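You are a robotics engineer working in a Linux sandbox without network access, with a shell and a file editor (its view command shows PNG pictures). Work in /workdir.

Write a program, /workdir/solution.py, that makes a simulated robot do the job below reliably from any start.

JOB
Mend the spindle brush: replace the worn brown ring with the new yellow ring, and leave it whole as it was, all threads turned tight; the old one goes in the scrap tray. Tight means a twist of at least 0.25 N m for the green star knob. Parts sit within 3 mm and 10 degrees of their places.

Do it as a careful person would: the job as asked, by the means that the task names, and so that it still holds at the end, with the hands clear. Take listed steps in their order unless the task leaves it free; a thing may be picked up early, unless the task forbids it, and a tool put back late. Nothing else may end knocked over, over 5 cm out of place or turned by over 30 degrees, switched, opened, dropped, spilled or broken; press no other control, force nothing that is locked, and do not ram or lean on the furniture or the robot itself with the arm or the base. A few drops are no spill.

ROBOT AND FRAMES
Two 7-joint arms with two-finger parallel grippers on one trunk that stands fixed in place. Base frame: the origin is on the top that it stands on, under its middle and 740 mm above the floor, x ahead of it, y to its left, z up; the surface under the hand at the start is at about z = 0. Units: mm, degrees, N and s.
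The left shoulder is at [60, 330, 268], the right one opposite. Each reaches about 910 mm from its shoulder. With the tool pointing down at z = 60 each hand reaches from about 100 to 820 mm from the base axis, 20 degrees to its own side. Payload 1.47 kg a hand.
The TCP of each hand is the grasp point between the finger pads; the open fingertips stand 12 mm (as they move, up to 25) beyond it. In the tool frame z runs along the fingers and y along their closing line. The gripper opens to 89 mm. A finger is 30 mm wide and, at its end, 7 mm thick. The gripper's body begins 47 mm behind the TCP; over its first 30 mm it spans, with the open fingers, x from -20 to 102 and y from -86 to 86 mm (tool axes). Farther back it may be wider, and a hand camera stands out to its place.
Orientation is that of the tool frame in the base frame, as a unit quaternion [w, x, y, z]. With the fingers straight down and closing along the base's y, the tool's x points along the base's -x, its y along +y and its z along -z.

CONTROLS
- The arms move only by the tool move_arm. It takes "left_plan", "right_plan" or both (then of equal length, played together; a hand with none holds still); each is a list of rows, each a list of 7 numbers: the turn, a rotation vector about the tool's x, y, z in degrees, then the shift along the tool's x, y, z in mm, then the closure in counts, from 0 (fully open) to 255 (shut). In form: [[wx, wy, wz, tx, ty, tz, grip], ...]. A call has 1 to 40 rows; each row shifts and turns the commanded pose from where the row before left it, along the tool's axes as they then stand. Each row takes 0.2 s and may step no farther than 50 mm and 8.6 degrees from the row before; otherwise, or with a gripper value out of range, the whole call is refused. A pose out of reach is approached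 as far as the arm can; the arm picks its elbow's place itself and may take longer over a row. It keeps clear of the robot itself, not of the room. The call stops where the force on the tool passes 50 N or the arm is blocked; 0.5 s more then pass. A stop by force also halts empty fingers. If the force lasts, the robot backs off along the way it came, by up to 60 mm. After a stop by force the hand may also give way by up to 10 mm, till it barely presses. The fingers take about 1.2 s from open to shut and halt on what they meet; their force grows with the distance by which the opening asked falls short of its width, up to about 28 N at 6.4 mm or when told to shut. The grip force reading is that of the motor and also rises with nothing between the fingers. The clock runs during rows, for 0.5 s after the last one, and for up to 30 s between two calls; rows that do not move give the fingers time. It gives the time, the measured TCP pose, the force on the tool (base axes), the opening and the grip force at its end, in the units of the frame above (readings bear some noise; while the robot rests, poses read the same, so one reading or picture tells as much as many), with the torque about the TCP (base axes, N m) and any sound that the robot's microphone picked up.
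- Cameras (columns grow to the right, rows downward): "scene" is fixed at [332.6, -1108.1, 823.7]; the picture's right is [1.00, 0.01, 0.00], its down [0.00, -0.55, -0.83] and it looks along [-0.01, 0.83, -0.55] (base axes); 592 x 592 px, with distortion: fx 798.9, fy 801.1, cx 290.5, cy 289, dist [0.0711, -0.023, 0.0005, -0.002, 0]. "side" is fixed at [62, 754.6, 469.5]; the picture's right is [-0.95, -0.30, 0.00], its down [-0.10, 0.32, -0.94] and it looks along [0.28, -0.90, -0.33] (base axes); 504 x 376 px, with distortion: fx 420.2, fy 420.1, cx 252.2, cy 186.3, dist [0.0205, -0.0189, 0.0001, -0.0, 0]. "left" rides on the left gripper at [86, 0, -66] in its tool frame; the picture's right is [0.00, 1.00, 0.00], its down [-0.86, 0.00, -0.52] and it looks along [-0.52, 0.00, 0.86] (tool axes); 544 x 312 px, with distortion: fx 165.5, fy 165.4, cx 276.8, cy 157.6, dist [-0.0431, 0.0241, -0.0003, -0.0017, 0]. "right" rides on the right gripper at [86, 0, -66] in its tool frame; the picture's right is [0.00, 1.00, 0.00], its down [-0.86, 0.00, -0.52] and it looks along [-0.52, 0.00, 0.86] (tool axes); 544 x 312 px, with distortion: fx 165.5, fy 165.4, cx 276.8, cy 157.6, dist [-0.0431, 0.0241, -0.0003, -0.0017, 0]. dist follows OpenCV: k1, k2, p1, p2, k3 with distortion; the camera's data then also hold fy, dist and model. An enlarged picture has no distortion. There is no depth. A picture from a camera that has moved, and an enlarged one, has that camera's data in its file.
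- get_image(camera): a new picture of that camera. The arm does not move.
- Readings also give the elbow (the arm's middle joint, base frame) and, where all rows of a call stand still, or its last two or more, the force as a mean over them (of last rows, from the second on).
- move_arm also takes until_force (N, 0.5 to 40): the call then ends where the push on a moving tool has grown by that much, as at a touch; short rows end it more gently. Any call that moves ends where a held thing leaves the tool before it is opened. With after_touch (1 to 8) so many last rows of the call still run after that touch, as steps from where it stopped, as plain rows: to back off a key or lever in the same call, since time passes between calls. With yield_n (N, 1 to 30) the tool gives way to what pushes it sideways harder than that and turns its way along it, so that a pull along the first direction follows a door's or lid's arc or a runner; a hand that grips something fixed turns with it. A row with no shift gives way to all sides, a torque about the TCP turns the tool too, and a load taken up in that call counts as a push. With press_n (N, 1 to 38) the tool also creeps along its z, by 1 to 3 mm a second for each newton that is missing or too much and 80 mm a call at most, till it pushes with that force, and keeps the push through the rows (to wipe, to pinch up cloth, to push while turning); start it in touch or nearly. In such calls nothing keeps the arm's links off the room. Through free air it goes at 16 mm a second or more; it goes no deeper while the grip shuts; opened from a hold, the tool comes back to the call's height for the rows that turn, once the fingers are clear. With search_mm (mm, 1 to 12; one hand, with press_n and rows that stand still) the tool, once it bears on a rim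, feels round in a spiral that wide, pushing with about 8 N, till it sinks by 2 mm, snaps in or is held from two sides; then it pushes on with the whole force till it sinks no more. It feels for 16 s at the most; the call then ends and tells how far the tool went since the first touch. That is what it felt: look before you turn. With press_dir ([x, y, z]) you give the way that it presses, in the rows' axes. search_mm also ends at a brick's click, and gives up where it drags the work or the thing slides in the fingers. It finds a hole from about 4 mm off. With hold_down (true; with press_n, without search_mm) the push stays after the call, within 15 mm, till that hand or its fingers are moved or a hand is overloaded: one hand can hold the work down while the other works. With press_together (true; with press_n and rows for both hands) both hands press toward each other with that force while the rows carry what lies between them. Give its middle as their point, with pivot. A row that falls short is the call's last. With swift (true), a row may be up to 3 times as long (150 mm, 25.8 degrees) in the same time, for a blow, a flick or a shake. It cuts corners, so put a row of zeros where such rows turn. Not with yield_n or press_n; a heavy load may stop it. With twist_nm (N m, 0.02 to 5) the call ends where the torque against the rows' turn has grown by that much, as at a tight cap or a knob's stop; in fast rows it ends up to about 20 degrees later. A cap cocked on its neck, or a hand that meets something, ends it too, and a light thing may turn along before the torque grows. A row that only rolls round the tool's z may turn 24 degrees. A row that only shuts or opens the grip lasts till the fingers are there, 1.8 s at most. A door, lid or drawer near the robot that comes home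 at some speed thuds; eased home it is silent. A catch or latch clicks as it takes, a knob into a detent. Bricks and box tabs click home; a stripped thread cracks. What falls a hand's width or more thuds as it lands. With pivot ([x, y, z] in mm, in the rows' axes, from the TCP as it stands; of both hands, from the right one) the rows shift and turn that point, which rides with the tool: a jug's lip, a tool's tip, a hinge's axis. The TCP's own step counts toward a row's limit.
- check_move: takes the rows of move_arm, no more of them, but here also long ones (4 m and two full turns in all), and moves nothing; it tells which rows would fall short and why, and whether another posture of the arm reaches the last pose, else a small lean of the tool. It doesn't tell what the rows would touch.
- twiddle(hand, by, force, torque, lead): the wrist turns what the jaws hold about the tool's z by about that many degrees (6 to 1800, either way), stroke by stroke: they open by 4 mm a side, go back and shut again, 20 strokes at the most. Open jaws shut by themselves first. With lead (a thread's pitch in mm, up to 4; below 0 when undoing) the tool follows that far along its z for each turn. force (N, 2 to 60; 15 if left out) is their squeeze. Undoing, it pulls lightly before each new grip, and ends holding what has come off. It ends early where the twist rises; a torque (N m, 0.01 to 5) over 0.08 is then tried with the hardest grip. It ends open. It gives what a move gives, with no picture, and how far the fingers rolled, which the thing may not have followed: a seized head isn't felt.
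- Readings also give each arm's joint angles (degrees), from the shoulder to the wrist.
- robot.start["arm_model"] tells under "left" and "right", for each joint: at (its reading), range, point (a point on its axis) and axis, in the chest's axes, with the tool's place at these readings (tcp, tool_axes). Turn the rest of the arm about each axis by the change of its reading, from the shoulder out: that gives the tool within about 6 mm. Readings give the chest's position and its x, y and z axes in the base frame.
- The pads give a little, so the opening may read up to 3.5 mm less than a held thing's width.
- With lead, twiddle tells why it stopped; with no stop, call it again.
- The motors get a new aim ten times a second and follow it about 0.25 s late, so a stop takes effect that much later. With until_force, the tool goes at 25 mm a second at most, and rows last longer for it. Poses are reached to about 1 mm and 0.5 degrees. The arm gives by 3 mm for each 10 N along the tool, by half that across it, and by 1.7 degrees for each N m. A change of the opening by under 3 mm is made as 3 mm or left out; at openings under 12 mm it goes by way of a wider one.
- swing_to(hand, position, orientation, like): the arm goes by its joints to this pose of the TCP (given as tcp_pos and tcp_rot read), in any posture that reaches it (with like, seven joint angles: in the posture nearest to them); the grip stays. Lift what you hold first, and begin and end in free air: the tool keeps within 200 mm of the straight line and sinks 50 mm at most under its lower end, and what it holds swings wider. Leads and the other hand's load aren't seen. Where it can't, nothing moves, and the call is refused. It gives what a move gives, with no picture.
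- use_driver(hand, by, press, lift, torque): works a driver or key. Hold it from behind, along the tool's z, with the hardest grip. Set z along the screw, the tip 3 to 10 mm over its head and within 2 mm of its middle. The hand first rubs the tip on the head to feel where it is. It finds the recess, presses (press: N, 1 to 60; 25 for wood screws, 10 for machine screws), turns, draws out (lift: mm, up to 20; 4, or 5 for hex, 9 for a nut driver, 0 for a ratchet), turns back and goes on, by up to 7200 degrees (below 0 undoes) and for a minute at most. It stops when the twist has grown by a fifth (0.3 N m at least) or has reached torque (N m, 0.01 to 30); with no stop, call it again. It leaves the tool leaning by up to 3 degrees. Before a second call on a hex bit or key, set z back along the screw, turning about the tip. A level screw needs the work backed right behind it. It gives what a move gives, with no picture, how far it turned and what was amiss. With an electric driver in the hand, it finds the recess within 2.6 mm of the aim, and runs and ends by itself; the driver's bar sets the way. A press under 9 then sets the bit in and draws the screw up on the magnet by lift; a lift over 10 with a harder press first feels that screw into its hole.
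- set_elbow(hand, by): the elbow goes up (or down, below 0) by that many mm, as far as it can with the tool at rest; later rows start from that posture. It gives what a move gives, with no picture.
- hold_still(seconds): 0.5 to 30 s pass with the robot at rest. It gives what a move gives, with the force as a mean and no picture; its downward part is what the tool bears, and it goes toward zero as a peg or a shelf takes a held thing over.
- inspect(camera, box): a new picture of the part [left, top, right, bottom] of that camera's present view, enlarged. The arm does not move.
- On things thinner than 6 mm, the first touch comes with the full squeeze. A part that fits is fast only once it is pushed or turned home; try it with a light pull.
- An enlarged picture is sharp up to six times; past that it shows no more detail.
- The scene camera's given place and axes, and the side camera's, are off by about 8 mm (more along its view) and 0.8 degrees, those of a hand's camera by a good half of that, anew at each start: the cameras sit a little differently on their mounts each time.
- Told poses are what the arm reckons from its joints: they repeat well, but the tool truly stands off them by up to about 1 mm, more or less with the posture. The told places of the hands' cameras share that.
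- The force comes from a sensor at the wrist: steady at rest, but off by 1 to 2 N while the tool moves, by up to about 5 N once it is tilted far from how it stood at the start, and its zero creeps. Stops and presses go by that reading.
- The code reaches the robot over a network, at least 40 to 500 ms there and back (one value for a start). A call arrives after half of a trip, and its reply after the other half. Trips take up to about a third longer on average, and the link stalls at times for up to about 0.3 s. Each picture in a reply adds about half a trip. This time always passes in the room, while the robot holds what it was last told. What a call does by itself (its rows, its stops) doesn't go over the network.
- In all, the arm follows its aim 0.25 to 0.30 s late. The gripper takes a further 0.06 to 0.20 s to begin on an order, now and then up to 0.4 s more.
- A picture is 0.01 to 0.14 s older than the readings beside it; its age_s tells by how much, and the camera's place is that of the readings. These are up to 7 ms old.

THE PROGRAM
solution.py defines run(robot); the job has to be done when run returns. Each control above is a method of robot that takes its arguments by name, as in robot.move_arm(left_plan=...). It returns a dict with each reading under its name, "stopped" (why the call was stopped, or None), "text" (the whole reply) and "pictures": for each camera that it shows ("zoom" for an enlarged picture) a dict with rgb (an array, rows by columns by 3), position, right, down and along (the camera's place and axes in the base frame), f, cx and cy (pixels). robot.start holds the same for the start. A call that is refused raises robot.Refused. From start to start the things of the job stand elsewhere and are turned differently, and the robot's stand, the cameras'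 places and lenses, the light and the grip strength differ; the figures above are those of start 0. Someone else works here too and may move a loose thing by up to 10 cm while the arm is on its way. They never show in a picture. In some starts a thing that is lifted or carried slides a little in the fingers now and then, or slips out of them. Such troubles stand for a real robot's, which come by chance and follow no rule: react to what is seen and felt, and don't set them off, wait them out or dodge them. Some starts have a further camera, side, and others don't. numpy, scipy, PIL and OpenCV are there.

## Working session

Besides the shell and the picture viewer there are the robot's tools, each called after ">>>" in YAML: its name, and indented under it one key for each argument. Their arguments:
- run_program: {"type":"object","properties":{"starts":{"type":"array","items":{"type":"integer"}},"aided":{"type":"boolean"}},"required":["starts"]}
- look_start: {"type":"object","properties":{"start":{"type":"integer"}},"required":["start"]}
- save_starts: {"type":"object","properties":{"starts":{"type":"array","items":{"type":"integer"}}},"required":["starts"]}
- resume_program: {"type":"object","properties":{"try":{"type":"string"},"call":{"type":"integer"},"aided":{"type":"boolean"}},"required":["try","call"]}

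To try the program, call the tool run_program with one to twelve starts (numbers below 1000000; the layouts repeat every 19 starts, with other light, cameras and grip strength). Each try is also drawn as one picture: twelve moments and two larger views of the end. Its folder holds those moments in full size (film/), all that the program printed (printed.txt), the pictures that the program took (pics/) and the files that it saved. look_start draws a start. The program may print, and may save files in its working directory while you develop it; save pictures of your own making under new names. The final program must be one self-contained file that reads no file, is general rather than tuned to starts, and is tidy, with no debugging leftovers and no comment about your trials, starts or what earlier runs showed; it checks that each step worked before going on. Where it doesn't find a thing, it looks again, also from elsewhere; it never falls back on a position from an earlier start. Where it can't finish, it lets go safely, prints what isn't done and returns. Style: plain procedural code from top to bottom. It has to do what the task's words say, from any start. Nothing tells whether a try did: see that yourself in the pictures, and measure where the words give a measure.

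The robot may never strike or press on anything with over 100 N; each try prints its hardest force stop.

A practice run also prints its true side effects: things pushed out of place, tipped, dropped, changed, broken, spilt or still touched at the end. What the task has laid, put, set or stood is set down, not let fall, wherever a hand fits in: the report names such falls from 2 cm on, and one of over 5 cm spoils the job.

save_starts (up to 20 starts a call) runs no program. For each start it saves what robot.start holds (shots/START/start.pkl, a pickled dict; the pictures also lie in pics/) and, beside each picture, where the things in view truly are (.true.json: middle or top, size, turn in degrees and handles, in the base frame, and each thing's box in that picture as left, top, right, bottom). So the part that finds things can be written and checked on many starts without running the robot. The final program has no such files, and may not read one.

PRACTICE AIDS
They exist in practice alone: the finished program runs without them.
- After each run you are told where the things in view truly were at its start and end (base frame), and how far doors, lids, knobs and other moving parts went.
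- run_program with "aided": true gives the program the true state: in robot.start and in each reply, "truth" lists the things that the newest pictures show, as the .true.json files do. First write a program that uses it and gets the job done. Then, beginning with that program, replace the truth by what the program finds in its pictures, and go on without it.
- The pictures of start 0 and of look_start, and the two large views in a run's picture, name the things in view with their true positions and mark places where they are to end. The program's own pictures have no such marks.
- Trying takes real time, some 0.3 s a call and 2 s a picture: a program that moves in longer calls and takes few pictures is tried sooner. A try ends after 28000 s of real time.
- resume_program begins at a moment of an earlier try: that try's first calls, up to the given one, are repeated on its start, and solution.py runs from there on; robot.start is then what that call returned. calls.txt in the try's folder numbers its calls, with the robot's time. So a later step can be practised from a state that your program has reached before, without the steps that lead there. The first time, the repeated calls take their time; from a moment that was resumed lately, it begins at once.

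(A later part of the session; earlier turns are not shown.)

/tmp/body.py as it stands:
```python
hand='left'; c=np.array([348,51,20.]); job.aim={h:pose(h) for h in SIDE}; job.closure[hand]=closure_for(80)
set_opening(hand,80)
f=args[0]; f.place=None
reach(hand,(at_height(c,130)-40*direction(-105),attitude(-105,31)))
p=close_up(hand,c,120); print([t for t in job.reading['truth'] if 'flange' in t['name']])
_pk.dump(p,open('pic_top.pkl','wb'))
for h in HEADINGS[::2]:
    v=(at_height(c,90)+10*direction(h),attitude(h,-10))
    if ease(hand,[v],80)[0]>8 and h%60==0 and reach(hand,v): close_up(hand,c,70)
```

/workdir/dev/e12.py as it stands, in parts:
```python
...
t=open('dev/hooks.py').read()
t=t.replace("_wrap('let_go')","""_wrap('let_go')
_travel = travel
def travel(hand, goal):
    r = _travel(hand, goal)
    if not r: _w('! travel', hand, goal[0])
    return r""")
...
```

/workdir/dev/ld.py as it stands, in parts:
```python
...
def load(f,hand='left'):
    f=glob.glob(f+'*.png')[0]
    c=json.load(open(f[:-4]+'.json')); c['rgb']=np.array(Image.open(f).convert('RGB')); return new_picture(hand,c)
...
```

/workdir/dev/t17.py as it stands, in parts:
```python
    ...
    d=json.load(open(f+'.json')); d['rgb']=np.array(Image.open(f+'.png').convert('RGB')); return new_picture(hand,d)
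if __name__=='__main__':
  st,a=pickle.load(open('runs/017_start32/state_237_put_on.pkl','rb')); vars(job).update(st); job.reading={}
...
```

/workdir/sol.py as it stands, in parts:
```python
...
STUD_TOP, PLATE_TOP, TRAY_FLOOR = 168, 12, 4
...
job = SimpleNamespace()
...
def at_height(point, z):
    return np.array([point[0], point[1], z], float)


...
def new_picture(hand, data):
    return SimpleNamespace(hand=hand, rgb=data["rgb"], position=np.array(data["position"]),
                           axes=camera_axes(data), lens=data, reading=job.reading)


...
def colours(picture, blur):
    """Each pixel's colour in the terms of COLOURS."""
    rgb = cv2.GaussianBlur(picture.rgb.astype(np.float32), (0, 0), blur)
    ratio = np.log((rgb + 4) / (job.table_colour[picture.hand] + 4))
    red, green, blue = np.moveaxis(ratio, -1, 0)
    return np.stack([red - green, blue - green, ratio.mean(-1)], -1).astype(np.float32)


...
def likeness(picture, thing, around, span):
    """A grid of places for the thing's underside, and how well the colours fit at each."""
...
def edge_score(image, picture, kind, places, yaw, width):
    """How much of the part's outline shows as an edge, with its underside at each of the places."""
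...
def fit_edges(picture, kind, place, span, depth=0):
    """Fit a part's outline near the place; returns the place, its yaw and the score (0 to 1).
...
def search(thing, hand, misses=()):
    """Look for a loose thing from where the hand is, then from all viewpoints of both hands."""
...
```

```bash
cd /workdir && cat > dev/last.sh <<'EOF'
# log after the last emulated slip
f=$1/log.txt; n=$(grep -n '#### SLIP' $f | tail -${3:-1} | head -1 | cut -d: -f1); tail -n +$((n-2)) $f | grep -v "likeness\|> rest\|< measure\|inspect\|get_image" | sed 's/  */ /g; s/ Mz [-0-9.]*//; s/ J [-0-9 ]*/ /; s/stopped in row/st/; s/(.* hand): the//' | cut -c1-${W:-150} | head -${2:-40}
EOF
for s in 8 18; do echo "=== $s"; sh dev/last.sh runs/038_start$s 45; done
```

```text
=== 8
 204.1 . 94 mo l [ 226.7 -119.8 173. ] F [-1. -0.5 0.8] w 38.4 
 205.7 . 95 mo l [ 226.6 -119.5 229.1] F [-0.9 -0.2 0.6] w 38.4 
 205.7 #### SLIP flange [ 226.6 -119.5 229.1]
 207.0 . 96 mo l [ 226.7 -119.5 229.2] F [-0.7 -0.1 0.8] w 48.0 
 208.5 . 97 mo l [ 226.7 -119.5 229.1] F [-0.7 -0.2 1. ] w 0.0 
 210.4 . 98 mo l [ 226.7 -119.5 229.1] F [-0.7 -0.2 0.9] w 60.5 
 211.4 . 99 mo l [ 227. -119.5 243.2] F [-0.8 -0.4 0.6] w 60.5 
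 211.4 > look_for flange left
 212.3 . 100 mo l [ 227. -119.4 243. ] F [-0.9 -0.5 0.7] w 60.5 
 212.3 > on_spindle flange
 213.4 . 101 sw l [ 225.7 -120.2 242. ] F [-0.8 -0.2 0.2] w 60.5 
 214.7 . 102 mo l [ 225.8 -120.2 241.9] F [-0.8 -0.1 0.3] w 80.4 
 214.7 < on_spindle = False 
 214.7 > lay_flat flange [ 227. -119.4 243. ] ()
 216.4 . 104 sw l [ 266.3 -109.2 245.1] F [-0.5 -0.5 0.7] w 80.4 
 217.5 . 105 mo l [ 265.9 -109. 245. ] F [-0.5 -0.3 0.4] w 88.3 
 217.5 < patch_below flange [ 227. -119.4 243. ] () = None []
 217.5 < lay_flat = False 
 217.5 > search flange left ()
 217.5 < spot pic flange () = False None
 220.5 . 108 sw l [260. 189.9 450.1] F [-0.8 -0.6 0.8] w 88.3 
 220.5 < spot pic flange () = False None
 223.0 . 110 sw l [302.7 351.6 450.3] F [-0.3 0. 0.2] w 88.3 
 223.0 < spot pic flange () = False None
 225.3 . 112 sw l [350.1 252.1 470.3] F [0.1 0.4 0.5] w 88.3 
 227.7 . 113 sw r [ 259.8 -189.7 450.6] F [ 0.2 -0.6 0.2] w 74.4 
 227.7 < spot pic flange () = False None
 230.2 . 115 sw r [ 302.8 -351.7 450.3] F [ 0.1 -0.5 0.2] w 74.4 
 230.2 < spot pic flange () = False None
 232.5 . 117 sw r [ 246.6 -487.1 450. ] F [-0.1 -0.4 0.2] w 74.4 
 232.5 < spot pic flange () = False None
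 232.5 < search = False 
 232.5 > on_spindle flange
 234.5 . 119 sw r [ 272.3 -541.4 469.4] F [ 0.1 -0.5 0.4] w 74.4 
 236.3 . 120 sw l [ 225.5 -120.2 242.1] F [-1.3 -0.7 0.4] w 88.3 
 237.4 . 121 mo l [ 225.4 -120.2 241.8] F [-0.9 -0.7 0.6] w 80.4 
 237.4 < on_spindle = False 
 237.4 > lay_flat flange [ 160. -160. 0.] ()
 239.9 . 123 sw l [ 179.5 -125. 244.6] F [-0.4 0. 0.2] w 80.4 
 241.2 . 124 mo l [ 180.6 -125.7 244.8] F [-0.3 0.3 0.1] w 88.3 
 241.2 < patch_below flange [ 160. -160. 0.] () = None []
 241.2 < lay_flat = False 
 241.2 > lay_flat flange [ 320. -160. 0.] ()
 243.7 . 126 sw l [ 354.8 -140.2 245.1] F [-0.4 -0.2 0.6] w 88.3 
 244.6 . 127 mo l [ 354.8 -140.1 245. ] F [-0.6 -0.2 0.2] w 88.3 
=== 18
 726.4 < check_seat_in_hand 60 = True 
 728.1 . 378 mo l [220.7 127.5 228.4] F [ 0.4 0.1 -0.7] w 40.0 
 728.1 #### SLIP flange [220.7 127.5 228.4]
 729.4 . 379 mo l [220.6 127.3 228.3] F [ 0.2 -0.4 -0.6] w 48.0 
 731.1 . 380 mo l [220.6 127.3 228.3] F [ 0.2 -0.5 -0.4] w 0.0 
 733.0 . 381 mo l [220.6 127.3 228.2] F [ 0.2 -0.4 -0.4] w 60.5 
 733.0 < slide_on = False 
 733.0 > give_up_grip flange
 734.0 . 382 mo l [221.1 127.1 243.1] F [ 0. -0.2 -0.8] w 60.5 
 734.0 > look_for flange left
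 734.9 . 383 mo l [221. 127. 242.8] F [-0.1 -0.4 -0.9] w 60.5 
 734.9 > on_spindle flange
 736.0 . 384 sw l [221.6 127.6 241.9] F [-0.5 -0.5 -0.8] w 60.5 
 737.4 . 385 mo l [221.6 127.7 241.8] F [-0.4 -0.4 -0.8] w 80.3 
 737.4 < on_spindle = False 
 737.4 > lay_flat flange [221. 127. 242.8] ()
 739.0 . 387 sw l [200.9 92.1 245.1] F [-0.4 -0.3 -1. ] w 80.3 
 740.2 . 388 mo l [200.7 92.2 245. ] F [-0.3 -0.5 -0.7] w 88.4 
 740.2 < patch_below flange [221. 127. 242.8] () = None []
 740.2 < lay_flat = False 
 740.2 > search flange left ()
 740.2 < spot pic flange () = False None
 747.7 . 391 sw l [259.8 190.5 449.5] F [ 0.3 -0.4 -0.6] w 88.4 
 747.7 < spot pic flange () = False None
 750.2 . 393 sw l [302.9 351.6 449.6] F [-0.2 -0.2 -0.1] w 88.4 
 750.2 < spot pic flange () = False None
 753.2 . 395 sw l [247.6 486.2 449.7] F [ 0. 0.1 -0.2] w 88.4 
 753.2 < spot pic flange () = False None
 755.1 . 397 sw l [273.1 541.4 469.8] F [-0.2 -0.2 -0.5] w 88.4 
 756.6 . 398 sw r [ 260. -189.4 449.6] F [ 0.8 0.1 -0.1] w 48.0 
 756.6 < spot pic flange () = False None
 759.0 . 400 sw r [ 303.3 -351.5 449.7] F [ 1. 0.4 -0.5] w 48.0 
 759.0 < spot pic flange () = False None
 759.0 < search = False 
 759.0 > on_spindle flange
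 761.2 . 402 sw r [ 349.8 -252.2 469.5] F [ 0.3 -0.1 -0.8] w 48.0 
 765.1 . 403 sw l [352.3 307.8 348.5] F [ 0. 0. -0.8] w 88.4 
 768.7 . 404 sw l [222.4 127. 242. ] F [ 0. -0.5 -0.3] w 88.4 
 770.0 . 405 mo l [223.1 127.9 242. ] F [ 0.1 -0.7 -0.6] w 80.3 
 770.0 < on_spindle = False 
 770.0 > lay_flat flange [160. 160. 0.] ()
 772.0 . 407 sw l [132.5 131.6 245.3] F [-0.2 -0.3 -0.9] w 80.3 
 773.3 . 408 mo l [132.4 131.6 245.2] F [-0.1 -0.5 -1. ] w 88.4 
 773.3 < patch_below flange [160. 160. 0.] () = None []
 773.3 < lay_flat = False 
```

```bash
cd /workdir && for s in 11 4; do echo "=== $s"; sh dev/last.sh runs/038_start$s 60; done; echo; grep -h -B3 "passed its limit" runs/038_start8/log.txt | grep -v "likeness\|> rest" | cut -c1-130 | head -30
```

```text
=== 11
 383.6 REFUSED 178 swing_to it found no way there; nothing moved
 386.4 . 179 sw r [ 98.4 -146.8 238.5] F [ 0.8 -1.1 -0.9] w 56.1 
 386.4 #### SLIP yellow ring [ 98.4 -146.8 238.5]
 387.8 . 180 mo r [ 98.5 -147.1 238.1] F [ 0.7 -1. -0.5] w 63.5 heard: thud
 389.6 . 181 mo r [ 98.5 -147. 238. ] F [ 0.6 -1.2 -0.2] w 0.0 
 389.6 ! travel right [268.7 54.1 242.6]
 389.6 < slide_on = False 
 389.6 > give_up_grip yellow ring
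 389.6 > look_for yellow ring right
 391.8 . 182 mo r [ 98.5 -147. 238. ] F [ 0.6 -1.1 -0.4] w 74.7 
 391.8 > lay_flat yellow ring [ 98.5 -147. 238. ] ()
 397.3 . 183 sw r [ 138.4 -146.8 245.6] F [ 0.2 -1.1 0.1] w 74.7 
 398.7 . 184 mo r [ 138.4 -146.8 245.6] F [ 0.2 -0.9 0. ] w 87.7 
 398.7 < patch_below yellow ring [ 98.5 -147. 238. ] () = None [('yellow ', [167.0, -343.0, 28.0], -10.0, 90)]
 398.7 < lay_flat = False 
 398.7 > search yellow ring right ()
 398.7 < spot pic yellow ring () = True [ 170.5 -345.5 0. ]
 398.7 < search = True 
 398.7 > lay_flat yellow ring [ 170.5 -345.5 0. ] ()
 401.8 . 187 sw r [ 214.3 -261.7 245.1] F [ 0. -0.6 -0.1] w 87.7 
 403.5 . 188 sw r [ 190.2 -379.9 245.3] F [ 0.1 -0.2 0.3] w 87.7 
 404.5 . 189 mo r [ 190.1 -379.9 245.2] F [ 0.3 -0.6 0.5] w 87.7 
 404.5 < patch_below yellow ring [ 170.5 -345.5 0. ] () = ([ 166.3 -343.1 16. ],81.25) [('yellow ', [167.0, -343.0, 28.0], -10.0, 90)]
 404.5 > push_over yellow ring [ 166.3 -343.1 0. ] 81.25
 406.9 . 191 sw r [ 189.9 -379.3 320.6] F [ 0.1 -0.5 0.2] w 87.7 
 410.8 . 192 sw r [ 160.9 -370.6 319.9] F [ 0.3 -0.9 -0.1] w 87.7 
 412.1 . 193 sw r [ 161.1 -370.9 214.8] F [ 0.3 -0.7 -0.1] w 87.7 
 414.3 . 194 mo r [ 161.1 -370.9 214.8] F [ 0.3 -0.9 0.2] w 0.0 
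 415.7 . 195 mo r [ 161.1 -370. 110.4] F [ 0.1 -1. 0.2] w 0.0 
 418.3 . 196 mo r [ 161.8 -370.4 67.2] F [ 0. -0.9 0.3] w 0.0 
 418.3 < lower right [ 161.2 -370.6 67. ] _ 6 = 0.19 
 419.5 . 197 mo r [ 161.4 -369.2 67.2] F [ 0.1 -1.1 -0.1] w 0.0 
 420.5 . 198 mo r [ 161.7 -369.3 69.4] F [ 0.2 -1.1 -0.1] w 0.0 
 421.5 . 199 mo r [ 161.7 -369.3 69.3] F [ 0.3 -1. -0.1] w 0.0 
 421.5 ! push_over RuntimeError('the right hand cannot rise')
 421.5 ! lay_flat RuntimeError('the right hand cannot rise')
 421.5 ! look_for RuntimeError('the right hand cannot rise')
 421.5 ! give_up_grip RuntimeError('the right hand cannot rise')
 421.5 ! put_on RuntimeError('the right hand cannot rise')
 421.5 > let_go
 423.5 . 200 mo l [319.5 480.4 469.6] F [-0.3 0.2 0.2] w 80.3 
 425.7 . 201 mo r [ 161.7 -369.3 69.3] F [ 0.1 -0.9 0.1] w 80.9 
 428.9 . 202 mo r [ 161.2 -368.7 242.9] F [ 0.2 -1.1 -0.2] w 80.9 
 428.9 END
=== 4
1042.9 . 572 sw l [172.8 131.3 242.4] F [ 0.6 -0.8 -0.4] w 40.5 
1042.9 #### SLIP knob [172.8 131.3 242.4]
1044.3 . 573 mo l [172.8 131.3 242.3] F [ 0.7 -0.9 -0.1] w 48.3 heard: thud
1045.9 . 574 mo l [172.9 131.1 243.3] F [ 0.5 -0.9 -0.1] w 0.0 
1045.9 ! travel left [172.9 131. 241.9]
1045.9 < set_knob_on_stud = inf 
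1045.9 > give_up_grip knob
1045.9 > look_for knob left
1047.7 . 575 mo l [172.9 131.2 243.2] F [ 0.5 -0.9 -0.2] w 60.5 
1047.7 > on_spindle knob
1052.5 . 576 sw l [171.8 129.3 242.5] F [ 0.5 -0.8 -0.1] w 60.5 
1053.7 . 577 mo l [171.8 129.3 242.4] F [ 0.4 -0.8 -0.2] w 80.5 
1053.7 < on_spindle = False 
1053.7 > lay_flat knob [172.9 131.2 243.2] ()
1055.0 . 579 sw l [138.5 111.7 244.8] F [ 0.7 -0.8 -0.1] w 80.5 
1056.0 . 580 mo l [138.5 111.7 244.7] F [ 0.9 -0.8 -0.2] w 88.3 
1056.0 < patch_below knob [172.9 131.2 243.2] () = None [('green s', [190.0, 320.0, 10.0], -121.0, 180)]
1056.0 < lay_flat = False 
1056.0 > search knob left ()
1056.0 < spot pic knob () = True [189. 320.5 0. ]
1056.0 < search = True 
1056.0 > lay_flat knob [189. 320.5 0. ] ()
1058.5 . 583 sw l [208.9 285.8 245.3] F [ 0.7 -0.9 -0.5] w 88.3 
1059.3 . 584 mo l [208.8 285.8 245.2] F [ 0.7 -1. -0.4] w 88.3 
1059.3 < patch_below knob [189. 320.5 0. ] () = ([190. 321. 20.],None) [('green s', [190.0, 320.0, 10.0], -121.0, 180)]
1059.3 < lay_flat = True 
1059.3 > take knob 
1059.3 < choose_grip knob [190. 321. 0.] ((left,_,0),(left,_,35),(right,_,35),(left,_,-30)) = (left,-100,45) 
1065.5 . 586 sw l [172.1 317.5 233.2] F [ 0.8 -0.9 -0.1] w 88.3 
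1065.5 REFUSED 586 swing_to it found no way there; nothing moved
1065.5 REFUSED 586 swing_to it found no way there; nothing moved
1067.1 . 587 sw l [171.5 317.6 234.2] F [ 0.6 -0.8 -0.1] w 88.3 
1067.1 REFUSED 587 swing_to it found no way there; nothing moved
1068.4 . 588 sw l [171.7 317.6 320.4] F [ 0.6 -1. 0. ] w 88.3 
1071.3 . 589 sw l [191.5 326.6 319.7] F [ 0.6 -0.8 0.1] w 88.3 
1071.3 REFUSED 589 swing_to it found no way there; nothing moved
1071.3 REFUSED 589 swing_to it found no way there; nothing moved
1071.3 REFUSED 589 swing_to it found no way there; nothing moved
1072.3 . 590 sw l [191.7 327.4 310.8] F [ 0.7 -0.8 0.2] w 88.3 
1072.3 REFUSED 590 swing_to it found no way there; nothing moved
1073.9 . 591 sw l [192. 327.4 480.2] F [ 1. -0.7 0.1] w 88.3 
1073.9 REFUSED 591 swing_to it found no way there; nothing moved
1075.1 . 592 sw l [206.4 335.3 368.9] F [ 0.8 -0.8 0.3] w 88.3 
1075.1 REFUSED 592 swing_to it found no way there; nothing moved
1076.2 . 593 sw l [202.5 333.3 307.9] F [ 0.8 -0.8 0.2] w 88.3 
1076.2 REFUSED 593 swing_to it found no way there; nothing moved
1076.2 REFUSED 593 swing_to it found no way there; nothing moved
1076.2 ! travel left [191.1 327. 245.5]
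1076.2 < choose_grip knob [190. 321. 0.] ((left,_,0),(left,_,35),(right,_,35),(left,_,-30)) = None 
1076.2 ! take RuntimeError('there is no room to grip the knob')
1076.2 > let_go
1078.8 . 594 mo l [202.6 333.4 308.2] F [ 0.9 -0.8 0.2] w 80.5 
1079.8 . 595 mo r [ 349.8 -252.2 470.2] F [-0.4 0. 0.1] w 79.9 
1079.8 END

 368.3      . 206 inspect
 368.3     < patch_below flange [640. 320.   0.] () = ([756.  335.5  10. ],180.00) []
 370.4      . 207 sw l [695.5 363.2 242.5] F [ 0.2  0.6 -0.5] Mz -0.07 w 88.3 J -10 23 -2 90 33 59 -82 stopped (left hand): the fo
 371.7      . 208 sw l [695.4 362.9 319.3] F [-2.9  0.1 -0.6] Mz 0.17 w 88.3 J -10 22 -2 81 30 69 -76 
 372.9      . 209 sw l [703.1 360.7 322.1] F [-3.5 -0.2  1.1] Mz 0.03 w 88.3 J -8 19 -3 84 30 62 -70 stopped (left hand): the forc
 374.5      . 210 sw l [705.1 366.4 369.1] F [-4.5  1.3 -1.9] Mz 0.07 w 82.3 J -10 21 -3 74 30 71 -66 stopped (left hand): the for
--
 390.8    < lay_flat = False 
 390.8    > lay_flat flange [ 480. -800.    0.] ()
 392.9      . 218 sw r [ 363.2 -839.   236.8] F [-7.6  4.1  2.6] Mz -0.1 w 85.7 J -66 19 -4 96 33 63 -91 stopped (right hand): the
 394.4      . 219 sw r [ 363.7 -838.7  320.2] F [ 0.8 -0.5  0.1] Mz 0.08 w 88.3 J -66 17 -5 86 30 74 -85 
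 395.5      . 220 sw r [ 376.4 -836.4  320.4] F [-5.3  3.4  0. ] Mz -0.07 w 88.3 J -66 15 -4 90 35 70 -87 stopped (right hand): th
```

```bash
cd /workdir && for s in 10; do echo "=== $s"; sh dev/last.sh runs/038_start$s 22; tail -5 runs/038_start$s/log.txt | cut -c1-150; done; echo; grep -h -B6 "passed its limit" runs/038_start15/log.txt runs/038_start3/log.txt | grep -v "likeness\|> rest" | cut -c1-130 | head -40
```

```text
=== 10
 307.1 . 150 sw l [185.1 88.2 253.8] F [-1.4 -0.4 0.5] w 28.1 
 307.1 #### SLIP lower spacer [185.1 88.2 253.8]
 308.4 . 151 mo l [185.2 87.9 253.9] F [-1.4 -0.2 0.7] w 36.0 heard: thud
 309.8 . 152 mo l [185.2 87.9 253.9] F [-1.3 -0.2 0.7] w 0.0 
 309.8 ! travel left [139.6 138.1 244.7]
 309.8 < set_down = False 
 309.8 > look_for lower spacer left
 311.6 . 153 mo l [185.2 87.9 253.9] F [-1.2 -0.3 0.7] w 48.0 
 311.6 > on_spindle lower spacer
 313.1 . 154 sw l [225.6 30.9 242. ] F [-1.2 0.1 0.6] w 48.0 
 314.6 . 155 mo l [225.7 31.1 242. ] F [-1.4 0.1 0.7] w 80.0 
 314.6 < on_spindle = False 
 314.6 > lay_flat lower spacer [185.2 87.9 253.9] ()
 316.6 . 157 sw l [213.5 116.1 244.8] F [-0.7 -0.1 0.5] w 80.0 
 317.7 . 158 mo l [213.6 116.2 244.8] F [-1.3 -0.1 0.7] w 88.0 
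 317.7 < patch_below lower spacer [185.2 87.9 253.9] () = None []
 317.7 < lay_flat = False 
 317.7 > search lower spacer left ()
 317.7 < spot pic lower spacer () = True [-58. 297.5 0. ]
 317.7 < search = True 
 317.7 > lay_flat lower spacer [-58. 297.5 0. ] ()
 317.7 < patch_below lower spacer [-58. 297.5 0. ] () = None []
 382.1   ! put_on RuntimeError('there is no room to grip the lower spacer')
 382.1  > let_go
 384.7   . 194 mo l [225.6  32.7 242.6] F [-1.5 -0.3  0.7] Mz 0.02 w 79.6 J 35 -19 4 137 35 78 -123 
 385.9   . 195 mo r [ 360.2 -330.3  469.2] F [-0.1  0.5  0.5] Mz 0.0 w 80.0 J 0 -27 0 102 0 105 -135 
 385.9  END

1124.6       . 548 inspect
1124.6      < patch_below flange [320. 640.   0.] () = None [('silver ', [-577.0, 70.0, -735.0], -120.0, 180)]
1124.6     < lay_flat = False 
1124.6     > lay_flat flange [ 480. -320.    0.] ()
1127.4       . 549 sw l [285.2 659.7 480. ] F [-0.3  0.5  0.4] Mz -0.01 w 88.3 J -66 -8 -7 89 30 105 -97 
1129.7       . 550 sw l [645.7 384.  396.2] F [-10.6   5.9  -0.4] Mz 1.13 w 88.8 J -16 12 -1 83 33 76 -82 stopped (left hand): the
1131.0       . 551 sw l [645.7 383.6 396.7] F [-0.3  0.4 -0.1] Mz 0.0 w 88.3 J -16 12 -1 83 33 76 -81 
1132.5       . 552 sw l [649.5 381.  395.5] F [-2.1  0.2 -0.2] Mz -0.01 w 88.3 J -16 10 0 86 33 72 -80 stopped (left hand): the fo
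1134.1       . 553 sw l [649.6 381.7 480.3] F [-2.2  1.5  0. ] Mz 0.03 w 88.3 J -16 14 -1 67 31 85 -73 
1135.5       . 554 sw l [652.2 378.4 479.6] F [-2.4  1.   0.6] Mz 0.05 w 88.8 J -15 12 -1 70 30 81 -71 stopped (left hand): the fo
--
1339.8      . 744 inspect
1339.8     < patch_below knob [ 480. -320.    0.] () = None [('green s', [78.0, 48.0, -730.0], -175.0, 180)]
1339.8    < lay_flat = False 
1339.8    > lay_flat knob [480. 640.   0.] ()
1341.7      . 745 sw l [ 479.7 -279.7  320.4] F [0.5 0.3 0.1] Mz -0.05 w 88.3 J 50 38 0 59 22 60 -47 
1344.1      . 746 sw l [661.9 189.4 307.3] F [-2.8  0.8  0.6] Mz 0.09 w 88.3 J 15 19 0 83 -5 67 26 stopped (left hand): the force 
```

```bash
cd /workdir && ls -d runs/0* | sed 's/_.*//' | uniq -c | tr '\n' ' '; echo; for d in runs/0{1,2,3}*; do [ -f $d/log.txt ] || continue; grep -q "#### " $d/log.txt && continue; grep -H "held thing left" $d/log.txt | sed 's/  */ /g; s/ F \[.*\] Mz [-0-9.]*//; s/ J [-0-9 ]*/ /; s/(.* hand).*//; s/log.txt//; s/runs.//' ; done | cut -c1-120; for d in runs/0{1,2,3}*; do [ -f $d/log.txt ] && ! grep -q "#### " $d/log.txt && grep -q "> screw_on\|> tighten" $d/log.txt && echo; done | wc -l
```

```text
      1 runs/002       1 runs/003       1 runs/004      12 runs/005       7 runs/006       1 runs/007       1 runs/008       2 runs/009       1 runs/010       1 runs/011       4 runs/012       1 runs/013       8 runs/014       1 runs/015       2 runs/016       8 runs/017       1 runs/018       1 runs/019       1 runs/020       1 runs/021       1 runs/022       1 runs/023       1 runs/024       1 runs/025      12 runs/026       1 runs/027       1 runs/028       1 runs/029       1 runs/030       1 runs/031       4 runs/032       6 runs/033      12 runs/034       6 runs/035      12 runs/036       1 runs/037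      12 runs/038 
026_start38/: 519.8 . 291 mo r [278.8 -8.9 243. ] w 29.9 stopped in row 15 
026_start39/: 214.2 . 109 mo l [352.6 -6.4 45.1] w 17.2 stopped in row 5 
026_start45/: 246.9 . 124 mo l [210.3 41.4 124.6] w 14.1 stopped in row 6 
026_start48/: 579.5 . 255 mo l [352.9 45.8 203.4] w 13.6 stopped in row 13 
034_start55/: 429.5 . 198 mo l [ 116.5 -152.5 243.7] w 0.0 stopped in row 15 
034_start58/: 183.9 . 83 mo l [ 351.6 -127.5 59.1] w 21.6 stopped in row 1 
034_start60/: 287.6 . 146 mo l [179.5 -80. 165.9] w 0.0 stopped in row 4 
034_start60/: 459.1 . 242 mo l [325.8 38.4 138.7] w 6.1 stopped in row 8 
036_start78/: 305.0 . 158 mo r [ 224.6 -122.6 158.3] w 35.5 stopped in row 5 
49
```

```bash
cd /workdir && for s in 73 74; do grep -v "likeness\|> rest\|< measure" runs/036_start$s/log.txt | grep -B9 -m1 "> look_for" | sed 's/  */ /g; s/ J [-0-9 ]*/ /' | cut -c1-170; echo; done; grep -h -B4 -A3 "held thing left" runs/026_start{38,39,45,48}/log.txt | sed 's/  */ /g; s/ J [-0-9 ]*/ /' | cut -c1-130; for d in runs/0{1,2,3}*; do [ -f $d/log.txt ] || continue; grep -q "#### " $d/log.txt && continue; grep -H "heard: thud" $d/log.txt | sed 's/  */ /g; s/ F \[.*\] Mz [-0-9.]*//; s/ J [-0-9 ]*/ /; s/(.* hand).*//; s/log.txt//; s/runs.//' ; done | cut -c1-120
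```

```text
 181.2 . 92 mo l [220. 77.7 172.7] F [ 0.3 0.1 -0.3] Mz 0.03 w 38.9 
 182.8 . 93 mo l [220. 77.7 243.1] F [ 0.3 0.2 -0.5] Mz 0.03 w 38.9 
 182.8 > lay_aside left
 182.8 < choose_grip flange [352. 88. 0.] ((left,[-135 -105 -75 75 105],35)) = (left,75,35) 
 182.8 < free_place flange left (35) left = ([352. 88. 0.],75) 
 182.8 > set_down [352. 88. 0.] 75
 184.4 . 94 sw l [351.5 84.6 243.4] F [ 0.7 0.1 -0.5] Mz 0.07 w 38.9 
 186.9 . 95 mo l [350.8 83.8 64.6] F [ 0.1 -0.1 -0.2] Mz 0.03 w 35.6 
 186.9 < set_down = False 
 186.9 > look_for flange left

 473.9 . 240 sw l [ 209.4 -174.3 242.3] F [-0.3 0.4 0.2] Mz 0.04 w 48.0 
 475.5 . 241 mo l [ 210. -173.4 72.1] F [0. 0.3 0.2] Mz 0.03 w 74.9 
 475.5 . 242 inspect
 475.5 < fit_edges pic white [ 202. -180. 0.] 5 0 = ([ 201.7 -179.1 0. ],29.00,0.75) 
 475.5 < choose_grip upper white ring [ 201.7 -179.1 0. ] ((left,[-121. -31. 59. 149.],35),(left,[-120.5],35)) = (left,-121.00,35) 
 476.7 . 243 mo l [ 204.1 -176.7 56.6] F [-0.1 0.3 0.1] Mz 0.03 w 74.9 
 478.7 . 244 mo l [ 203.6 -176.7 27.4] F [0.1 0.3 0.3] Mz 0.02 w 74.9 
 478.7 < lower left [ 203.1 -176.8 27. ] _ 8 = 0.44 
 481.0 . 245 mo l [ 204.4 -177.3 29.1] F [0.4 0.6 4.3] Mz 0.04 w 0.0 
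 481.0 > look_for upper white ring left

 512.2 . 288 mo r [279. -8.3 56.6] F [ 0.5 0.3 -0.1] Mz -0.01 w 60.1 
 514.2 . 289 mo r [279.3 -7.9 26.8] F [ 0.7 0.4 -0.2] Mz 0.01 w 60.1 
 514.2 < lower right [279.2 -9.1 26.9] _ 8 = -0.09 
 516.2 . 290 mo r [279.3 -7.9 27. ] F [ 0.6 0.3 -0.1] Mz 0.0 w 42.8 
 519.8 . 291 mo r [278.8 -8.9 243. ] F [ 0.5 0.3 -0.1] Mz -0.01 w 29.9 stopped in row 15 (right hand): the held thing left the too
 520.6 . 292 mo r [278.8 -8.9 242.9] F [ 0.5 0.3 -0.1] Mz -0.01 w 0.0 
 520.6 > look_for knob right
 522.2 . 293 mo r [278.8 -8.9 242.8] F [ 0.5 0.4 -0.1] Mz -0.01 w 60.5 
--
 207.5 > set_down [352. -8. 0.] -90
 207.5 > rest right
 210.3 . 107 sw l [352.3 -5.5 241.7] F [-0.4 0.1 0.5] Mz 0.04 w 55.2 
 212.4 . 108 mo l [351.8 -5.6 61.1] F [-0.4 0.4 0.2] Mz 0.04 w 55.2 
 214.2 . 109 mo l [352.6 -6.4 45.1] F [-1. 0.3 3.3] Mz 0.04 w 17.2 stopped in row 5 (left hand): the held thing left the tool; the
 215.1 . 110 mo l [352.5 -5.9 44.5] F [-0.2 0.7 1.2] Mz 0.02 w 0.0 stopped in row 2 (left hand): the force on the tool changed by 
 215.1 < lower left [352. -5.3 34.3] _ 4 = 10.20 
 215.1 < set_down = False 
--
 243.6 < free_place upper white ring left 35 left = ([208. 40. 0.],-150) 
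 243.6 > set_down [208. 40. 0.] -150
 243.6 > rest right
 245.2 . 123 sw l [210.6 40.8 241.6] F [-0.2 -0.3 -0.8] Mz -0.01 w 55.6 
 246.9 . 124 mo l [210.3 41.4 124.6] F [-0.2 -0.1 -0.2] Mz 0.01 w 14.1 stopped in row 6 (left hand): the held thing left the tool;
 246.9 < set_down = False 
 246.9 > look_for upper white ring left
 248.7 . 125 mo l [210.2 41.4 124.3] F [-0.3 -0.1 -0.4] Mz 0.01 w 75.2 
--
 571.5 . 252 mo l [353.4 44.9 58.6] F [0. 0.5 0.3] Mz 0.03 w 60.7 
 573.7 . 253 mo l [353.2 45.6 28.8] F [-0.1 0.6 0.5] Mz 0.03 w 60.7 
 573.7 < lower left [353.4 45.5 28.7] _ 8 = 0.13 
 576.1 . 254 mo l [353.2 45.5 28.8] F [-0.3 0.1 1.2] Mz 0.03 w 39.1 
 579.5 . 255 mo l [352.9 45.8 203.4] F [-0.2 0.9 0.6] Mz 0.04 w 13.6 stopped in row 13 (left hand): the held thing left the tool; 
 581.1 . 256 mo l [353. 45.5 243.5] F [-0.3 0.7 0.5] Mz 0.05 w 0.0 
 581.1 > look_for flange left
 583.3 . 257 mo l [353.1 45.5 243.4] F [0. 0.8 0.5] Mz 0.02 w 60.5 
026_start37/: 158.7 . 86 mo l [223.6 126.9 194.1] w 58.1 heard: thud
026_start38/: 519.8 . 291 mo r [278.8 -8.9 243. ] w 29.9 stopped in row 15 
026_start45/: 246.9 . 124 mo l [210.3 41.4 124.6] w 14.1 stopped in row 6 
026_start48/: 579.5 . 255 mo l [352.9 45.8 203.4] w 13.6 stopped in row 13 
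034_start55/: 429.5 . 198 mo l [ 116.5 -152.5 243.7] w 0.0 stopped in row 15 
034_start60/: 287.6 . 146 mo l [179.5 -80. 165.9] w 0.0 stopped in row 4 
```

```bash
cd /workdir && sed -n '195,204p' runs/038_start11/calls.txt | cut -c1-300; grep " \. 19[4-9] \| \. 20[12] " runs/038_start11/log.txt | cut -c1-200; ls runs/038_start8/pics | sed -n '1,60p' | tr '\n' ' '; echo; grep -c "" runs/035_start*/log.txt; grep -h -A3 "on_spindle = False" runs/035_start{42,51,5,9}/log.txt | grep -c "lay_flat"
```

```text
195 415.7 s move_arm
196 418.3 s move_arm
197 419.5 s move_arm
198 420.5 s move_arm
199 421.5 s move_arm
200 423.5 s move_arm
201 425.7 s move_arm
202 428.9 s move_arm
 414.3       . 194 mo r [ 161.1 -370.9  214.8] F [ 0.3 -0.9  0.2] Mz -0.07 w 0.0 J -14 -48 -1 157 -3 101 -5 
 415.7       . 195 mo r [ 161.1 -370.   110.4] F [ 0.1 -1.   0.2] Mz -0.07 w 0.0 J -14 -39 -2 170 -4 79 -4 
 418.3        . 196 mo r [ 161.8 -370.4   67.2] F [ 0.  -0.9  0.3] Mz -0.07 w 0.0 J -14 -30 -2 173 -4 66 -4 
 419.5       . 197 mo r [ 161.4 -369.2   67.2] F [ 0.1 -1.1 -0.1] Mz -0.07 w 0.0 J -14 -30 -2 173 -4 66 -3 
 420.5       . 198 mo r [ 161.7 -369.3   69.4] F [ 0.2 -1.1 -0.1] Mz -0.08 w 0.0 J -14 -30 -2 173 -4 67 -3 
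 421.5       . 199 mo r [ 161.7 -369.3   69.3] F [ 0.3 -1.  -0.1] Mz -0.08 w 0.0 J -14 -30 -2 173 -4 67 -3 
 425.7   . 201 mo r [ 161.7 -369.3   69.3] F [ 0.1 -0.9  0.1] Mz -0.06 w 80.9 J -14 -30 -2 173 -4 67 -3 
 428.9   . 202 mo r [ 161.2 -368.7  242.9] F [ 0.2 -1.1 -0.2] Mz -0.08 w 80.9 J -14 -49 0 153 -3 106 -5 
000_left.json 000_left.png 000_right.json 000_right.png 000_scene.json 000_scene.png 000_side.json 000_side.png 006_left.json 006_left.png 007_right.json 007_right.png 013_zoom.json 013_zoom.png 016_zoom.json 016_zoom.png 018_zoom.json 018_zoom.png 021_zoom.json 021_zoom.png 023_zoom.json 023_zoom.png 025_zoom.json 025_zoom.png 028_zoom.json 028_zoom.png 034_zoom.json 034_zoom.png 036_zoom.json 036_zoom.png 039_zoom.json 039_zoom.png 042_zoom.json 042_zoom.png 044_zoom.json 044_zoom.png 046_zoom.json 046_zoom.png 049_zoom.json 049_zoom.png 055_zoom.json 055_zoom.png 115_zoom.json 115_zoom.png 130_zoom.json 130_zoom.png 133_zoom.json 133_zoom.png 134_left.json 134_left.png 137_left.json 137_left.png 139_left.json 139_left.png 142_right.json 142_right.png 144_right.json 144_right.png 147_right.json 147_right.png 
runs/035_start13/log.txt:765
runs/035_start42/log.txt:964
runs/035_start48/log.txt:601
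runs/035_start5/log.txt:1143
runs/035_start51/log.txt:1031
runs/035_start9/log.txt:1191
0
```

```bash
cd /workdir && for d in runs/038_start*; do awk -v d=$d '/> on_spindle/{p=$0; sub(/.*on_spindle /,"",p); on=1} on&&/inspect/{n=$3} /< on_spindle/{print d, n, p, $NF; on=0}' $d/log.txt; done | sed 's/runs.038_start//' | tr '\n' ';'; cat runs/038_start8/pics/103_zoom.json 2>/dev/null | head -c 900
```

```text
1 182 brown ring True;1 241 lower spacer True;1 253 lower spacer False;1 296 lower white ring True;10 156 lower spacer False;15 147 lower white ring False;15 319 upper white ring True;15 337 upper white ring True;15 356 upper white ring True;15 388 flange False;15 411 flange False;15 431 flange False;15 449 flange False;15 470 flange False;18 241 lower white ring True;18 386 flange False;18 406 flange False;3 120 upper white ring True;3 134 upper white ring True;3 147 upper white ring True;3 281 lower spacer True;3 290 lower spacer True;3 299 lower spacer True;3 456 knob False;3 669 knob False;4 207 yellow ring True;4 220 yellow ring True;4 290 yellow ring True;4 566 knob True;4 578 knob False;6 152 lower white ring True;6 190 brown ring True;6 222 brown ring False;6 297 brown ring False;7 95 knob True;7 171 lower spacer True;7 180 lower spacer True;7 193 lower spacer False;8 103 flange False;8 122 flange False;
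```

```bash
cd /workdir && sh dev/last.sh runs/038_start7 62 3 | cut -c1-140; cat dev/resume.py; python3 - <<'EOF'
import json
d=json.load(open('/workdir/runs/038_start8/pics/130_zoom.json')); print({k:(v if k!='truth' else '...') for k,v in d.items()})
EOF
ls runs/038_start8/pics | grep true | head -3
```

```text
 355.1 . 162 mo l [213.6 177.5 121. ] F [1.2 0.1 1.1] w 27.9 
 357.7 . 163 mo l [213.2 177.3 243. ] F [1.3 0.3 0.5] w 27.9 
 357.7 #### SLIP lower spacer [213.2 177.3 243. ]
 359.1 . 164 mo l [213.3 177.1 242.9] F [1.2 0.4 0.5] w 36.7 
 361.0 . 165 mo l [213.3 177.1 242.8] F [1.2 0.4 0.5] w 0.0 
 362.8 . 166 mo l [213.3 177.1 242.8] F [1.2 0.4 0.6] w 48.3 
 363.8 . 167 mo l [213.3 177.1 242.8] F [1.3 0.4 0.5] w 48.3 
 363.8 > look_for lower spacer left
 364.9 . 168 mo l [213.3 177.1 242.8] F [1.3 0.3 0.5] w 48.3 
 364.9 > on_spindle lower spacer
 366.1 . 169 sw l [213.5 179.6 241.6] F [1.2 0.2 0.7] w 48.3 
 367.7 . 170 mo l [213.5 179.5 241.6] F [1.2 0.2 0.7] w 80.2 
 367.7 < fit_edges pic spacer [214.4 180.9 101. ] 5 0 = ([214.4 182.3 101. ],0,0.64) ERR [0.4 0.3 9. ] yaw -134.0 tilt 0
 367.7 < on_spindle = True 
 369.5 . 172 sw l [213.1 177.4 244.4] F [1.1 0.6 0.5] w 80.2 
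 371.2 . 173 mo l [213.4 177.6 214.7] F [1.2 0.2 0.6] w 48.3 
 375.4 . 174 mo l [213.2 177.8 130. ] F [1.1 0.2 0.7] w 48.3 
 375.4 < lower left [213.3 177.6 130.4] _ 8 = -0.40 
 377.2 . 175 mo l [213. 177.3 131.1] F [0. 0.5 3.8] w 15.6 
 377.2 > look_for lower spacer left
 378.9 . 176 mo l [213.1 177.1 129.8] F [1.2 0.3 0.6] w 48.3 
 381.3 . 177 mo l [213.1 178.1 242.9] F [1.2 0.3 0.5] w 48.3 
 381.3 > on_spindle lower spacer
 382.5 . 178 sw l [213.9 179.5 241.8] F [1. 0.3 0.6] w 48.3 
 383.9 . 179 mo l [213.8 179.5 241.8] F [1.1 0.3 0.6] w 80.2 
 383.9 < fit_edges pic spacer [216.4 180.9 94. ] 5 0 = ([215.3 181.8 94. ],0,0.66) ERR [ 0.3 -0.2 2. ] yaw -134.0 tilt 0
 383.9 < on_spindle = True 
 385.8 . 181 sw l [213.1 177.7 243.7] F [1.1 0.2 0.5] w 80.2 
 387.4 . 182 mo l [213. 177.8 214.3] F [1.1 0.3 0.6] w 48.3 
 392.0 . 183 mo l [213.4 177.6 123.4] F [1.2 0.2 0.5] w 48.3 
 392.0 < lower left [213.3 177.6 123.4] _ 8 = 0.00 
 393.7 . 184 mo l [213.4 177.5 123.6] F [1.4 0.2 1.3] w 27.9 
 396.1 . 185 mo l [212.7 177.6 243.4] F [1. 0.2 0.7] w 27.9 
 396.1 > lay_aside left
 396.1 < choose_grip lower spacer [ 88. 112. 0.] ((left,[-15 135 165],35)) = (left,165,35) 
 396.1 < free_place lower spacer left (35) left = ([ 88. 112. 0.],165) 
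 396.1 > set_down [ 88. 112. 0.] 165
 397.8 . 186 sw l [212.9 177.8 320.9] F [0.9 0.2 0.8] w 27.9 
 400.6 . 187 sw l [170.4 166.2 305. ] F [ 1. 0.2 -0.2] w 27.9 
 400.6 #### SLIP lower spacer [170.4 166.2 305. ]
 402.4 . 188 mo l [170.4 166.2 304.9] F [ 1. 0. -0.1] w 36.7 heard: thud
 404.0 . 189 mo l [170.4 166.2 304.9] F [1. 0.1 0. ] w 0.0 heard: thud, thud
 404.0 ! travel left [ 92.3 110.8 244.6]
 404.0 < set_down = False 
 404.0 > look_for lower spacer left
 406.0 . 190 mo l [170.4 166.2 304.7] F [ 0.9 0.1 -0.1] w 48.3 
 406.0 > on_spindle lower spacer
 409.1 . 191 sw l [213.9 179.5 242. ] F [1.2 0.4 0.7] w 48.3 
 410.7 . 192 mo l [213.8 179.5 242. ] F [1. 0.3 0.7] w 80.2 
 410.7 < on_spindle = False 
 410.7 > lay_flat lower spacer [170.4 166.2 304.7] ()
 412.9 . 194 sw l [141.8 137.8 244.7] F [0.9 0.5 0.6] w 80.2 
 414.2 . 195 mo l [142.2 137.6 245.1] F [1. 0.3 1.2] w 88.4 
 414.2 < patch_below lower spacer [170.4 166.2 304.7] () = None []
 414.2 < lay_flat = False 
 414.2 > search lower spacer left ()
 414.2 < spot pic lower spacer () = False None
 422.1 . 198 sw l [259.8 189.4 450. ] F [ 0.9 -0.9 -0.7] w 88.4 
 422.1 < spot pic lower spacer () = True [ 404. -287. 0.]
 422.1 < search = True 
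 422.1 > lay_flat lower spacer [ 404. -287. 0.] ()
 422.1 < patch_below lower spacer [ 404. -287. 0.] () = None [('red spa', [255.0, 400.0, 5.0], -105.0, 0)]
# usage: python3 dev/resume.py statefile body.py  -> solution.py
import sys,base64,zlib
blob=base64.b64encode(zlib.compress(open(sys.argv[1],'rb').read())).decode()
body=open(sys.argv[2]).read()
open('/workdir/solution.py','w').write(open('/workdir/sol.py').read()+open('/workdir/dev/hooks.py').read()+'\n_BLOB=%r\ndef _run(robot):\n    args=_restore(robot,_BLOB)\n'%blob+''.join('    '+l+'\n' for l in body.split('\n')))
{'position': [194.4, -129.0, 345.7], 'right': [-0.2607, 0.9654, 0.001], 'down': [0.9634, 0.2602, -0.0646], 'along': [-0.0627, -0.0159, -0.998], 'f': 617.0, 'cx': 291.5, 'cy': 2.1, 'age_s': 0.039}
```

```bash
cd /workdir && cat > dev/onsp.py <<'EOF'
import sys,glob,re,json,pickle; sys.path.insert(0,'/workdir')
import numpy as np,cv2
from types import SimpleNamespace
import sol
from sol import *
def dataset(pat):
    out=[]
    for d in sorted(glob.glob(pat)):
        zs=sorted(glob.glob(d+'/pics/*_zoom.png')); k=-1; on=None
        for l in open(d+'/log.txt'):
            if '> on_spindle' in l: on=dict(name=l.split('on_spindle')[1].strip(),d=d,truth=None)
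            if re.search(r'\. \d+ inspect',l):
                k+=1
                if on is not None: on['pic']=zs[k]; on['n']=int(l.split()[2])
            if on is not None and 'ERR' in l:
                m=re.search(r'= \(\[(.*?)\].*ERR \[(.*?)\]',l); on['truth']=float(m[1].split()[2])-float(m[2].split()[2])
            if '< on_spindle' in l and on is not None:
                if 'pic' in on: out.append(on)
                on=None
    return out
def load(e):
    sts=[s for s in sorted(glob.glob(e['d']+'/state_*')) if int(s.split('state_')[1][:3])<=e['n']]
    st,_=pickle.load(open(sts[-1],'rb')); vars(job).update(st); job.reading={}
    data=json.load(open(e['pic'][:-3]+'json')); data['rgb']=cv2.imread(e['pic'])[...,::-1]
    part=[t for t in job.things if t.name==e['name']][0]
    return new_picture(job.hand,data),part
if __name__=='__main__':
    ims=[]
    for e in dataset('runs/038_start*'):
        pic,part=load(e)
        zs=np.arange(part.seat-2,STUD_TOP+2); places=np.array([at_height(job.axis,z) for z in zs])
        sc=edge_score(colours(pic,1.5),pic,part.kind,places,job.shaft_yaw,0.7)
        seat=at_height(job.axis,part.seat)
        lk=likeness(pic,part,seat,4)[1].max(); p,yaw,s=fit_edges(pic,part.kind,seat,2.4)
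        p2,_,s2=fit_edges(pic,part.kind,places[sc.argmax()],2.4)
        print(e['d'][14:],e['n'],e['name'],'truth',e['truth'],'seat',part.seat,'best',zs[sc.argmax()],'%.2f'%s2,'| at seat like %.2f edge %.2f'%(lk,s))
        im=cv2.resize(pic.rgb[...,::-1].copy(),(160,160)); cv2.putText(im,e['d'][14:]+' %d '%e['n']+e['name'][-10:],(2,12),0,0.4,(0,255,255)); ims.append(im)
    while len(ims)%8: ims.append(ims[0]*0)
    cv2.imwrite('/tmp/onsp.png',np.vstack([np.hstack(ims[i:i+8]) for i in range(0,len(ims),8)]))
EOF
python3 dev/onsp.py
```

```text
1 182 brown ring truth 76.0 seat 76 best 79 0.63 | at seat like 0.95 edge 0.61
1 241 lower spacer truth 92.0 seat 92 best 91 0.71 | at seat like 0.70 edge 0.71
1 253 lower spacer truth None seat 92 best 133 0.52 | at seat like 0.00 edge 0.49
1 296 lower white ring truth 102.0 seat 102 best 103 0.73 | at seat like 0.91 edge 0.73
10 156 lower spacer truth None seat 92 best 91 0.50 | at seat like 0.00 edge 0.49
15 147 lower white ring truth None seat 102 best 131 0.55 | at seat like -0.17 edge 0.53
15 319 upper white ring truth 127.0 seat 128 best 126 0.66 | at seat like 0.80 edge 0.66
15 337 upper white ring truth 127.0 seat 128 best 130 0.75 | at seat like 0.77 edge 0.74
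15 356 upper white ring truth 127.0 seat 128 best 126 0.71 | at seat like 0.79 edge 0.72
15 388 flange truth None seat 144 best 157 0.39 | at seat like -0.09 edge 0.34
15 411 flange truth None seat 144 best 156 0.38 | at seat like -0.15 edge 0.35
15 431 flange truth None seat 144 best 157 0.40 | at seat like -0.12 edge 0.35
15 449 flange truth None seat 144 best 155 0.39 | at seat like -0.09 edge 0.35
15 470 flange truth None seat 144 best 156 0.39 | at seat like -0.12 edge 0.33
18 241 lower white ring truth 102.0 seat 102 best 103 0.66 | at seat like 0.66 edge 0.66
18 386 flange truth None seat 144 best 142 0.70 | at seat like 0.18 edge 0.71
18 406 flange truth None seat 144 best 142 0.70 | at seat like 0.17 edge 0.71
3 120 upper white ring truth 127.0 seat 128 best 126 0.73 | at seat like 0.80 edge 0.74
3 134 upper white ring truth 127.0 seat 128 best 127 0.76 | at seat like 0.79 edge 0.76
3 147 upper white ring truth 127.0 seat 128 best 128 0.76 | at seat like 0.79 edge 0.76
3 281 lower spacer truth 92.0 seat 92 best 127 0.64 | at seat like 0.66 edge 0.67
3 290 lower spacer truth 92.0 seat 92 best 101 0.67 | at seat like 0.65 edge 0.68
3 299 lower spacer truth 92.0 seat 92 best 95 0.68 | at seat like 0.66 edge 0.67
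3 456 knob truth None seat 154 best 160 0.61 | at seat like 0.00 edge 0.61
3 669 knob truth None seat 154 best 159 0.61 | at seat like 0.00 edge 0.61
4 207 yellow ring truth 76.0 seat 76 best 83 0.66 | at seat like 0.97 edge 0.65
4 220 yellow ring truth 76.0 seat 76 best 82 0.66 | at seat like 0.97 edge 0.64
4 290 yellow ring truth 76.0 seat 76 best 82 0.66 | at seat like 0.97 edge 0.64
4 566 knob truth 153.0 seat 154 best 153 0.73 | at seat like 0.99 edge 0.72
4 578 knob truth None seat 154 best 157 0.57 | at seat like 0.00 edge 0.57
6 152 lower white ring truth 102.0 seat 102 best 107 0.66 | at seat like 0.66 edge 0.69
6 190 brown ring truth 76.0 seat 76 best 85 0.62 | at seat like 0.98 edge 0.63
6 222 brown ring truth None seat 76 best 74 0.64 | at seat like 0.00 edge 0.62
6 297 brown ring truth None seat 76 best 74 0.63 | at seat like 0.00 edge 0.61
7 95 knob truth 161.0 seat 154 best 161 0.78 | at seat like 1.00 edge 0.65
7 171 lower spacer truth 92.0 seat 92 best 101 0.64 | at seat like 0.69 edge 0.64
7 180 lower spacer truth 92.0 seat 92 best 94 0.66 | at seat like 0.70 edge 0.66
7 193 lower spacer truth None seat 92 best 126 0.47 | at seat like 0.00 edge 0.46
8 103 flange truth None seat 144 best 143 0.64 | at seat like 0.26 edge 0.64
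8 122 flange truth None seat 144 best 144 0.65 | at seat like 0.28 edge 0.65
```

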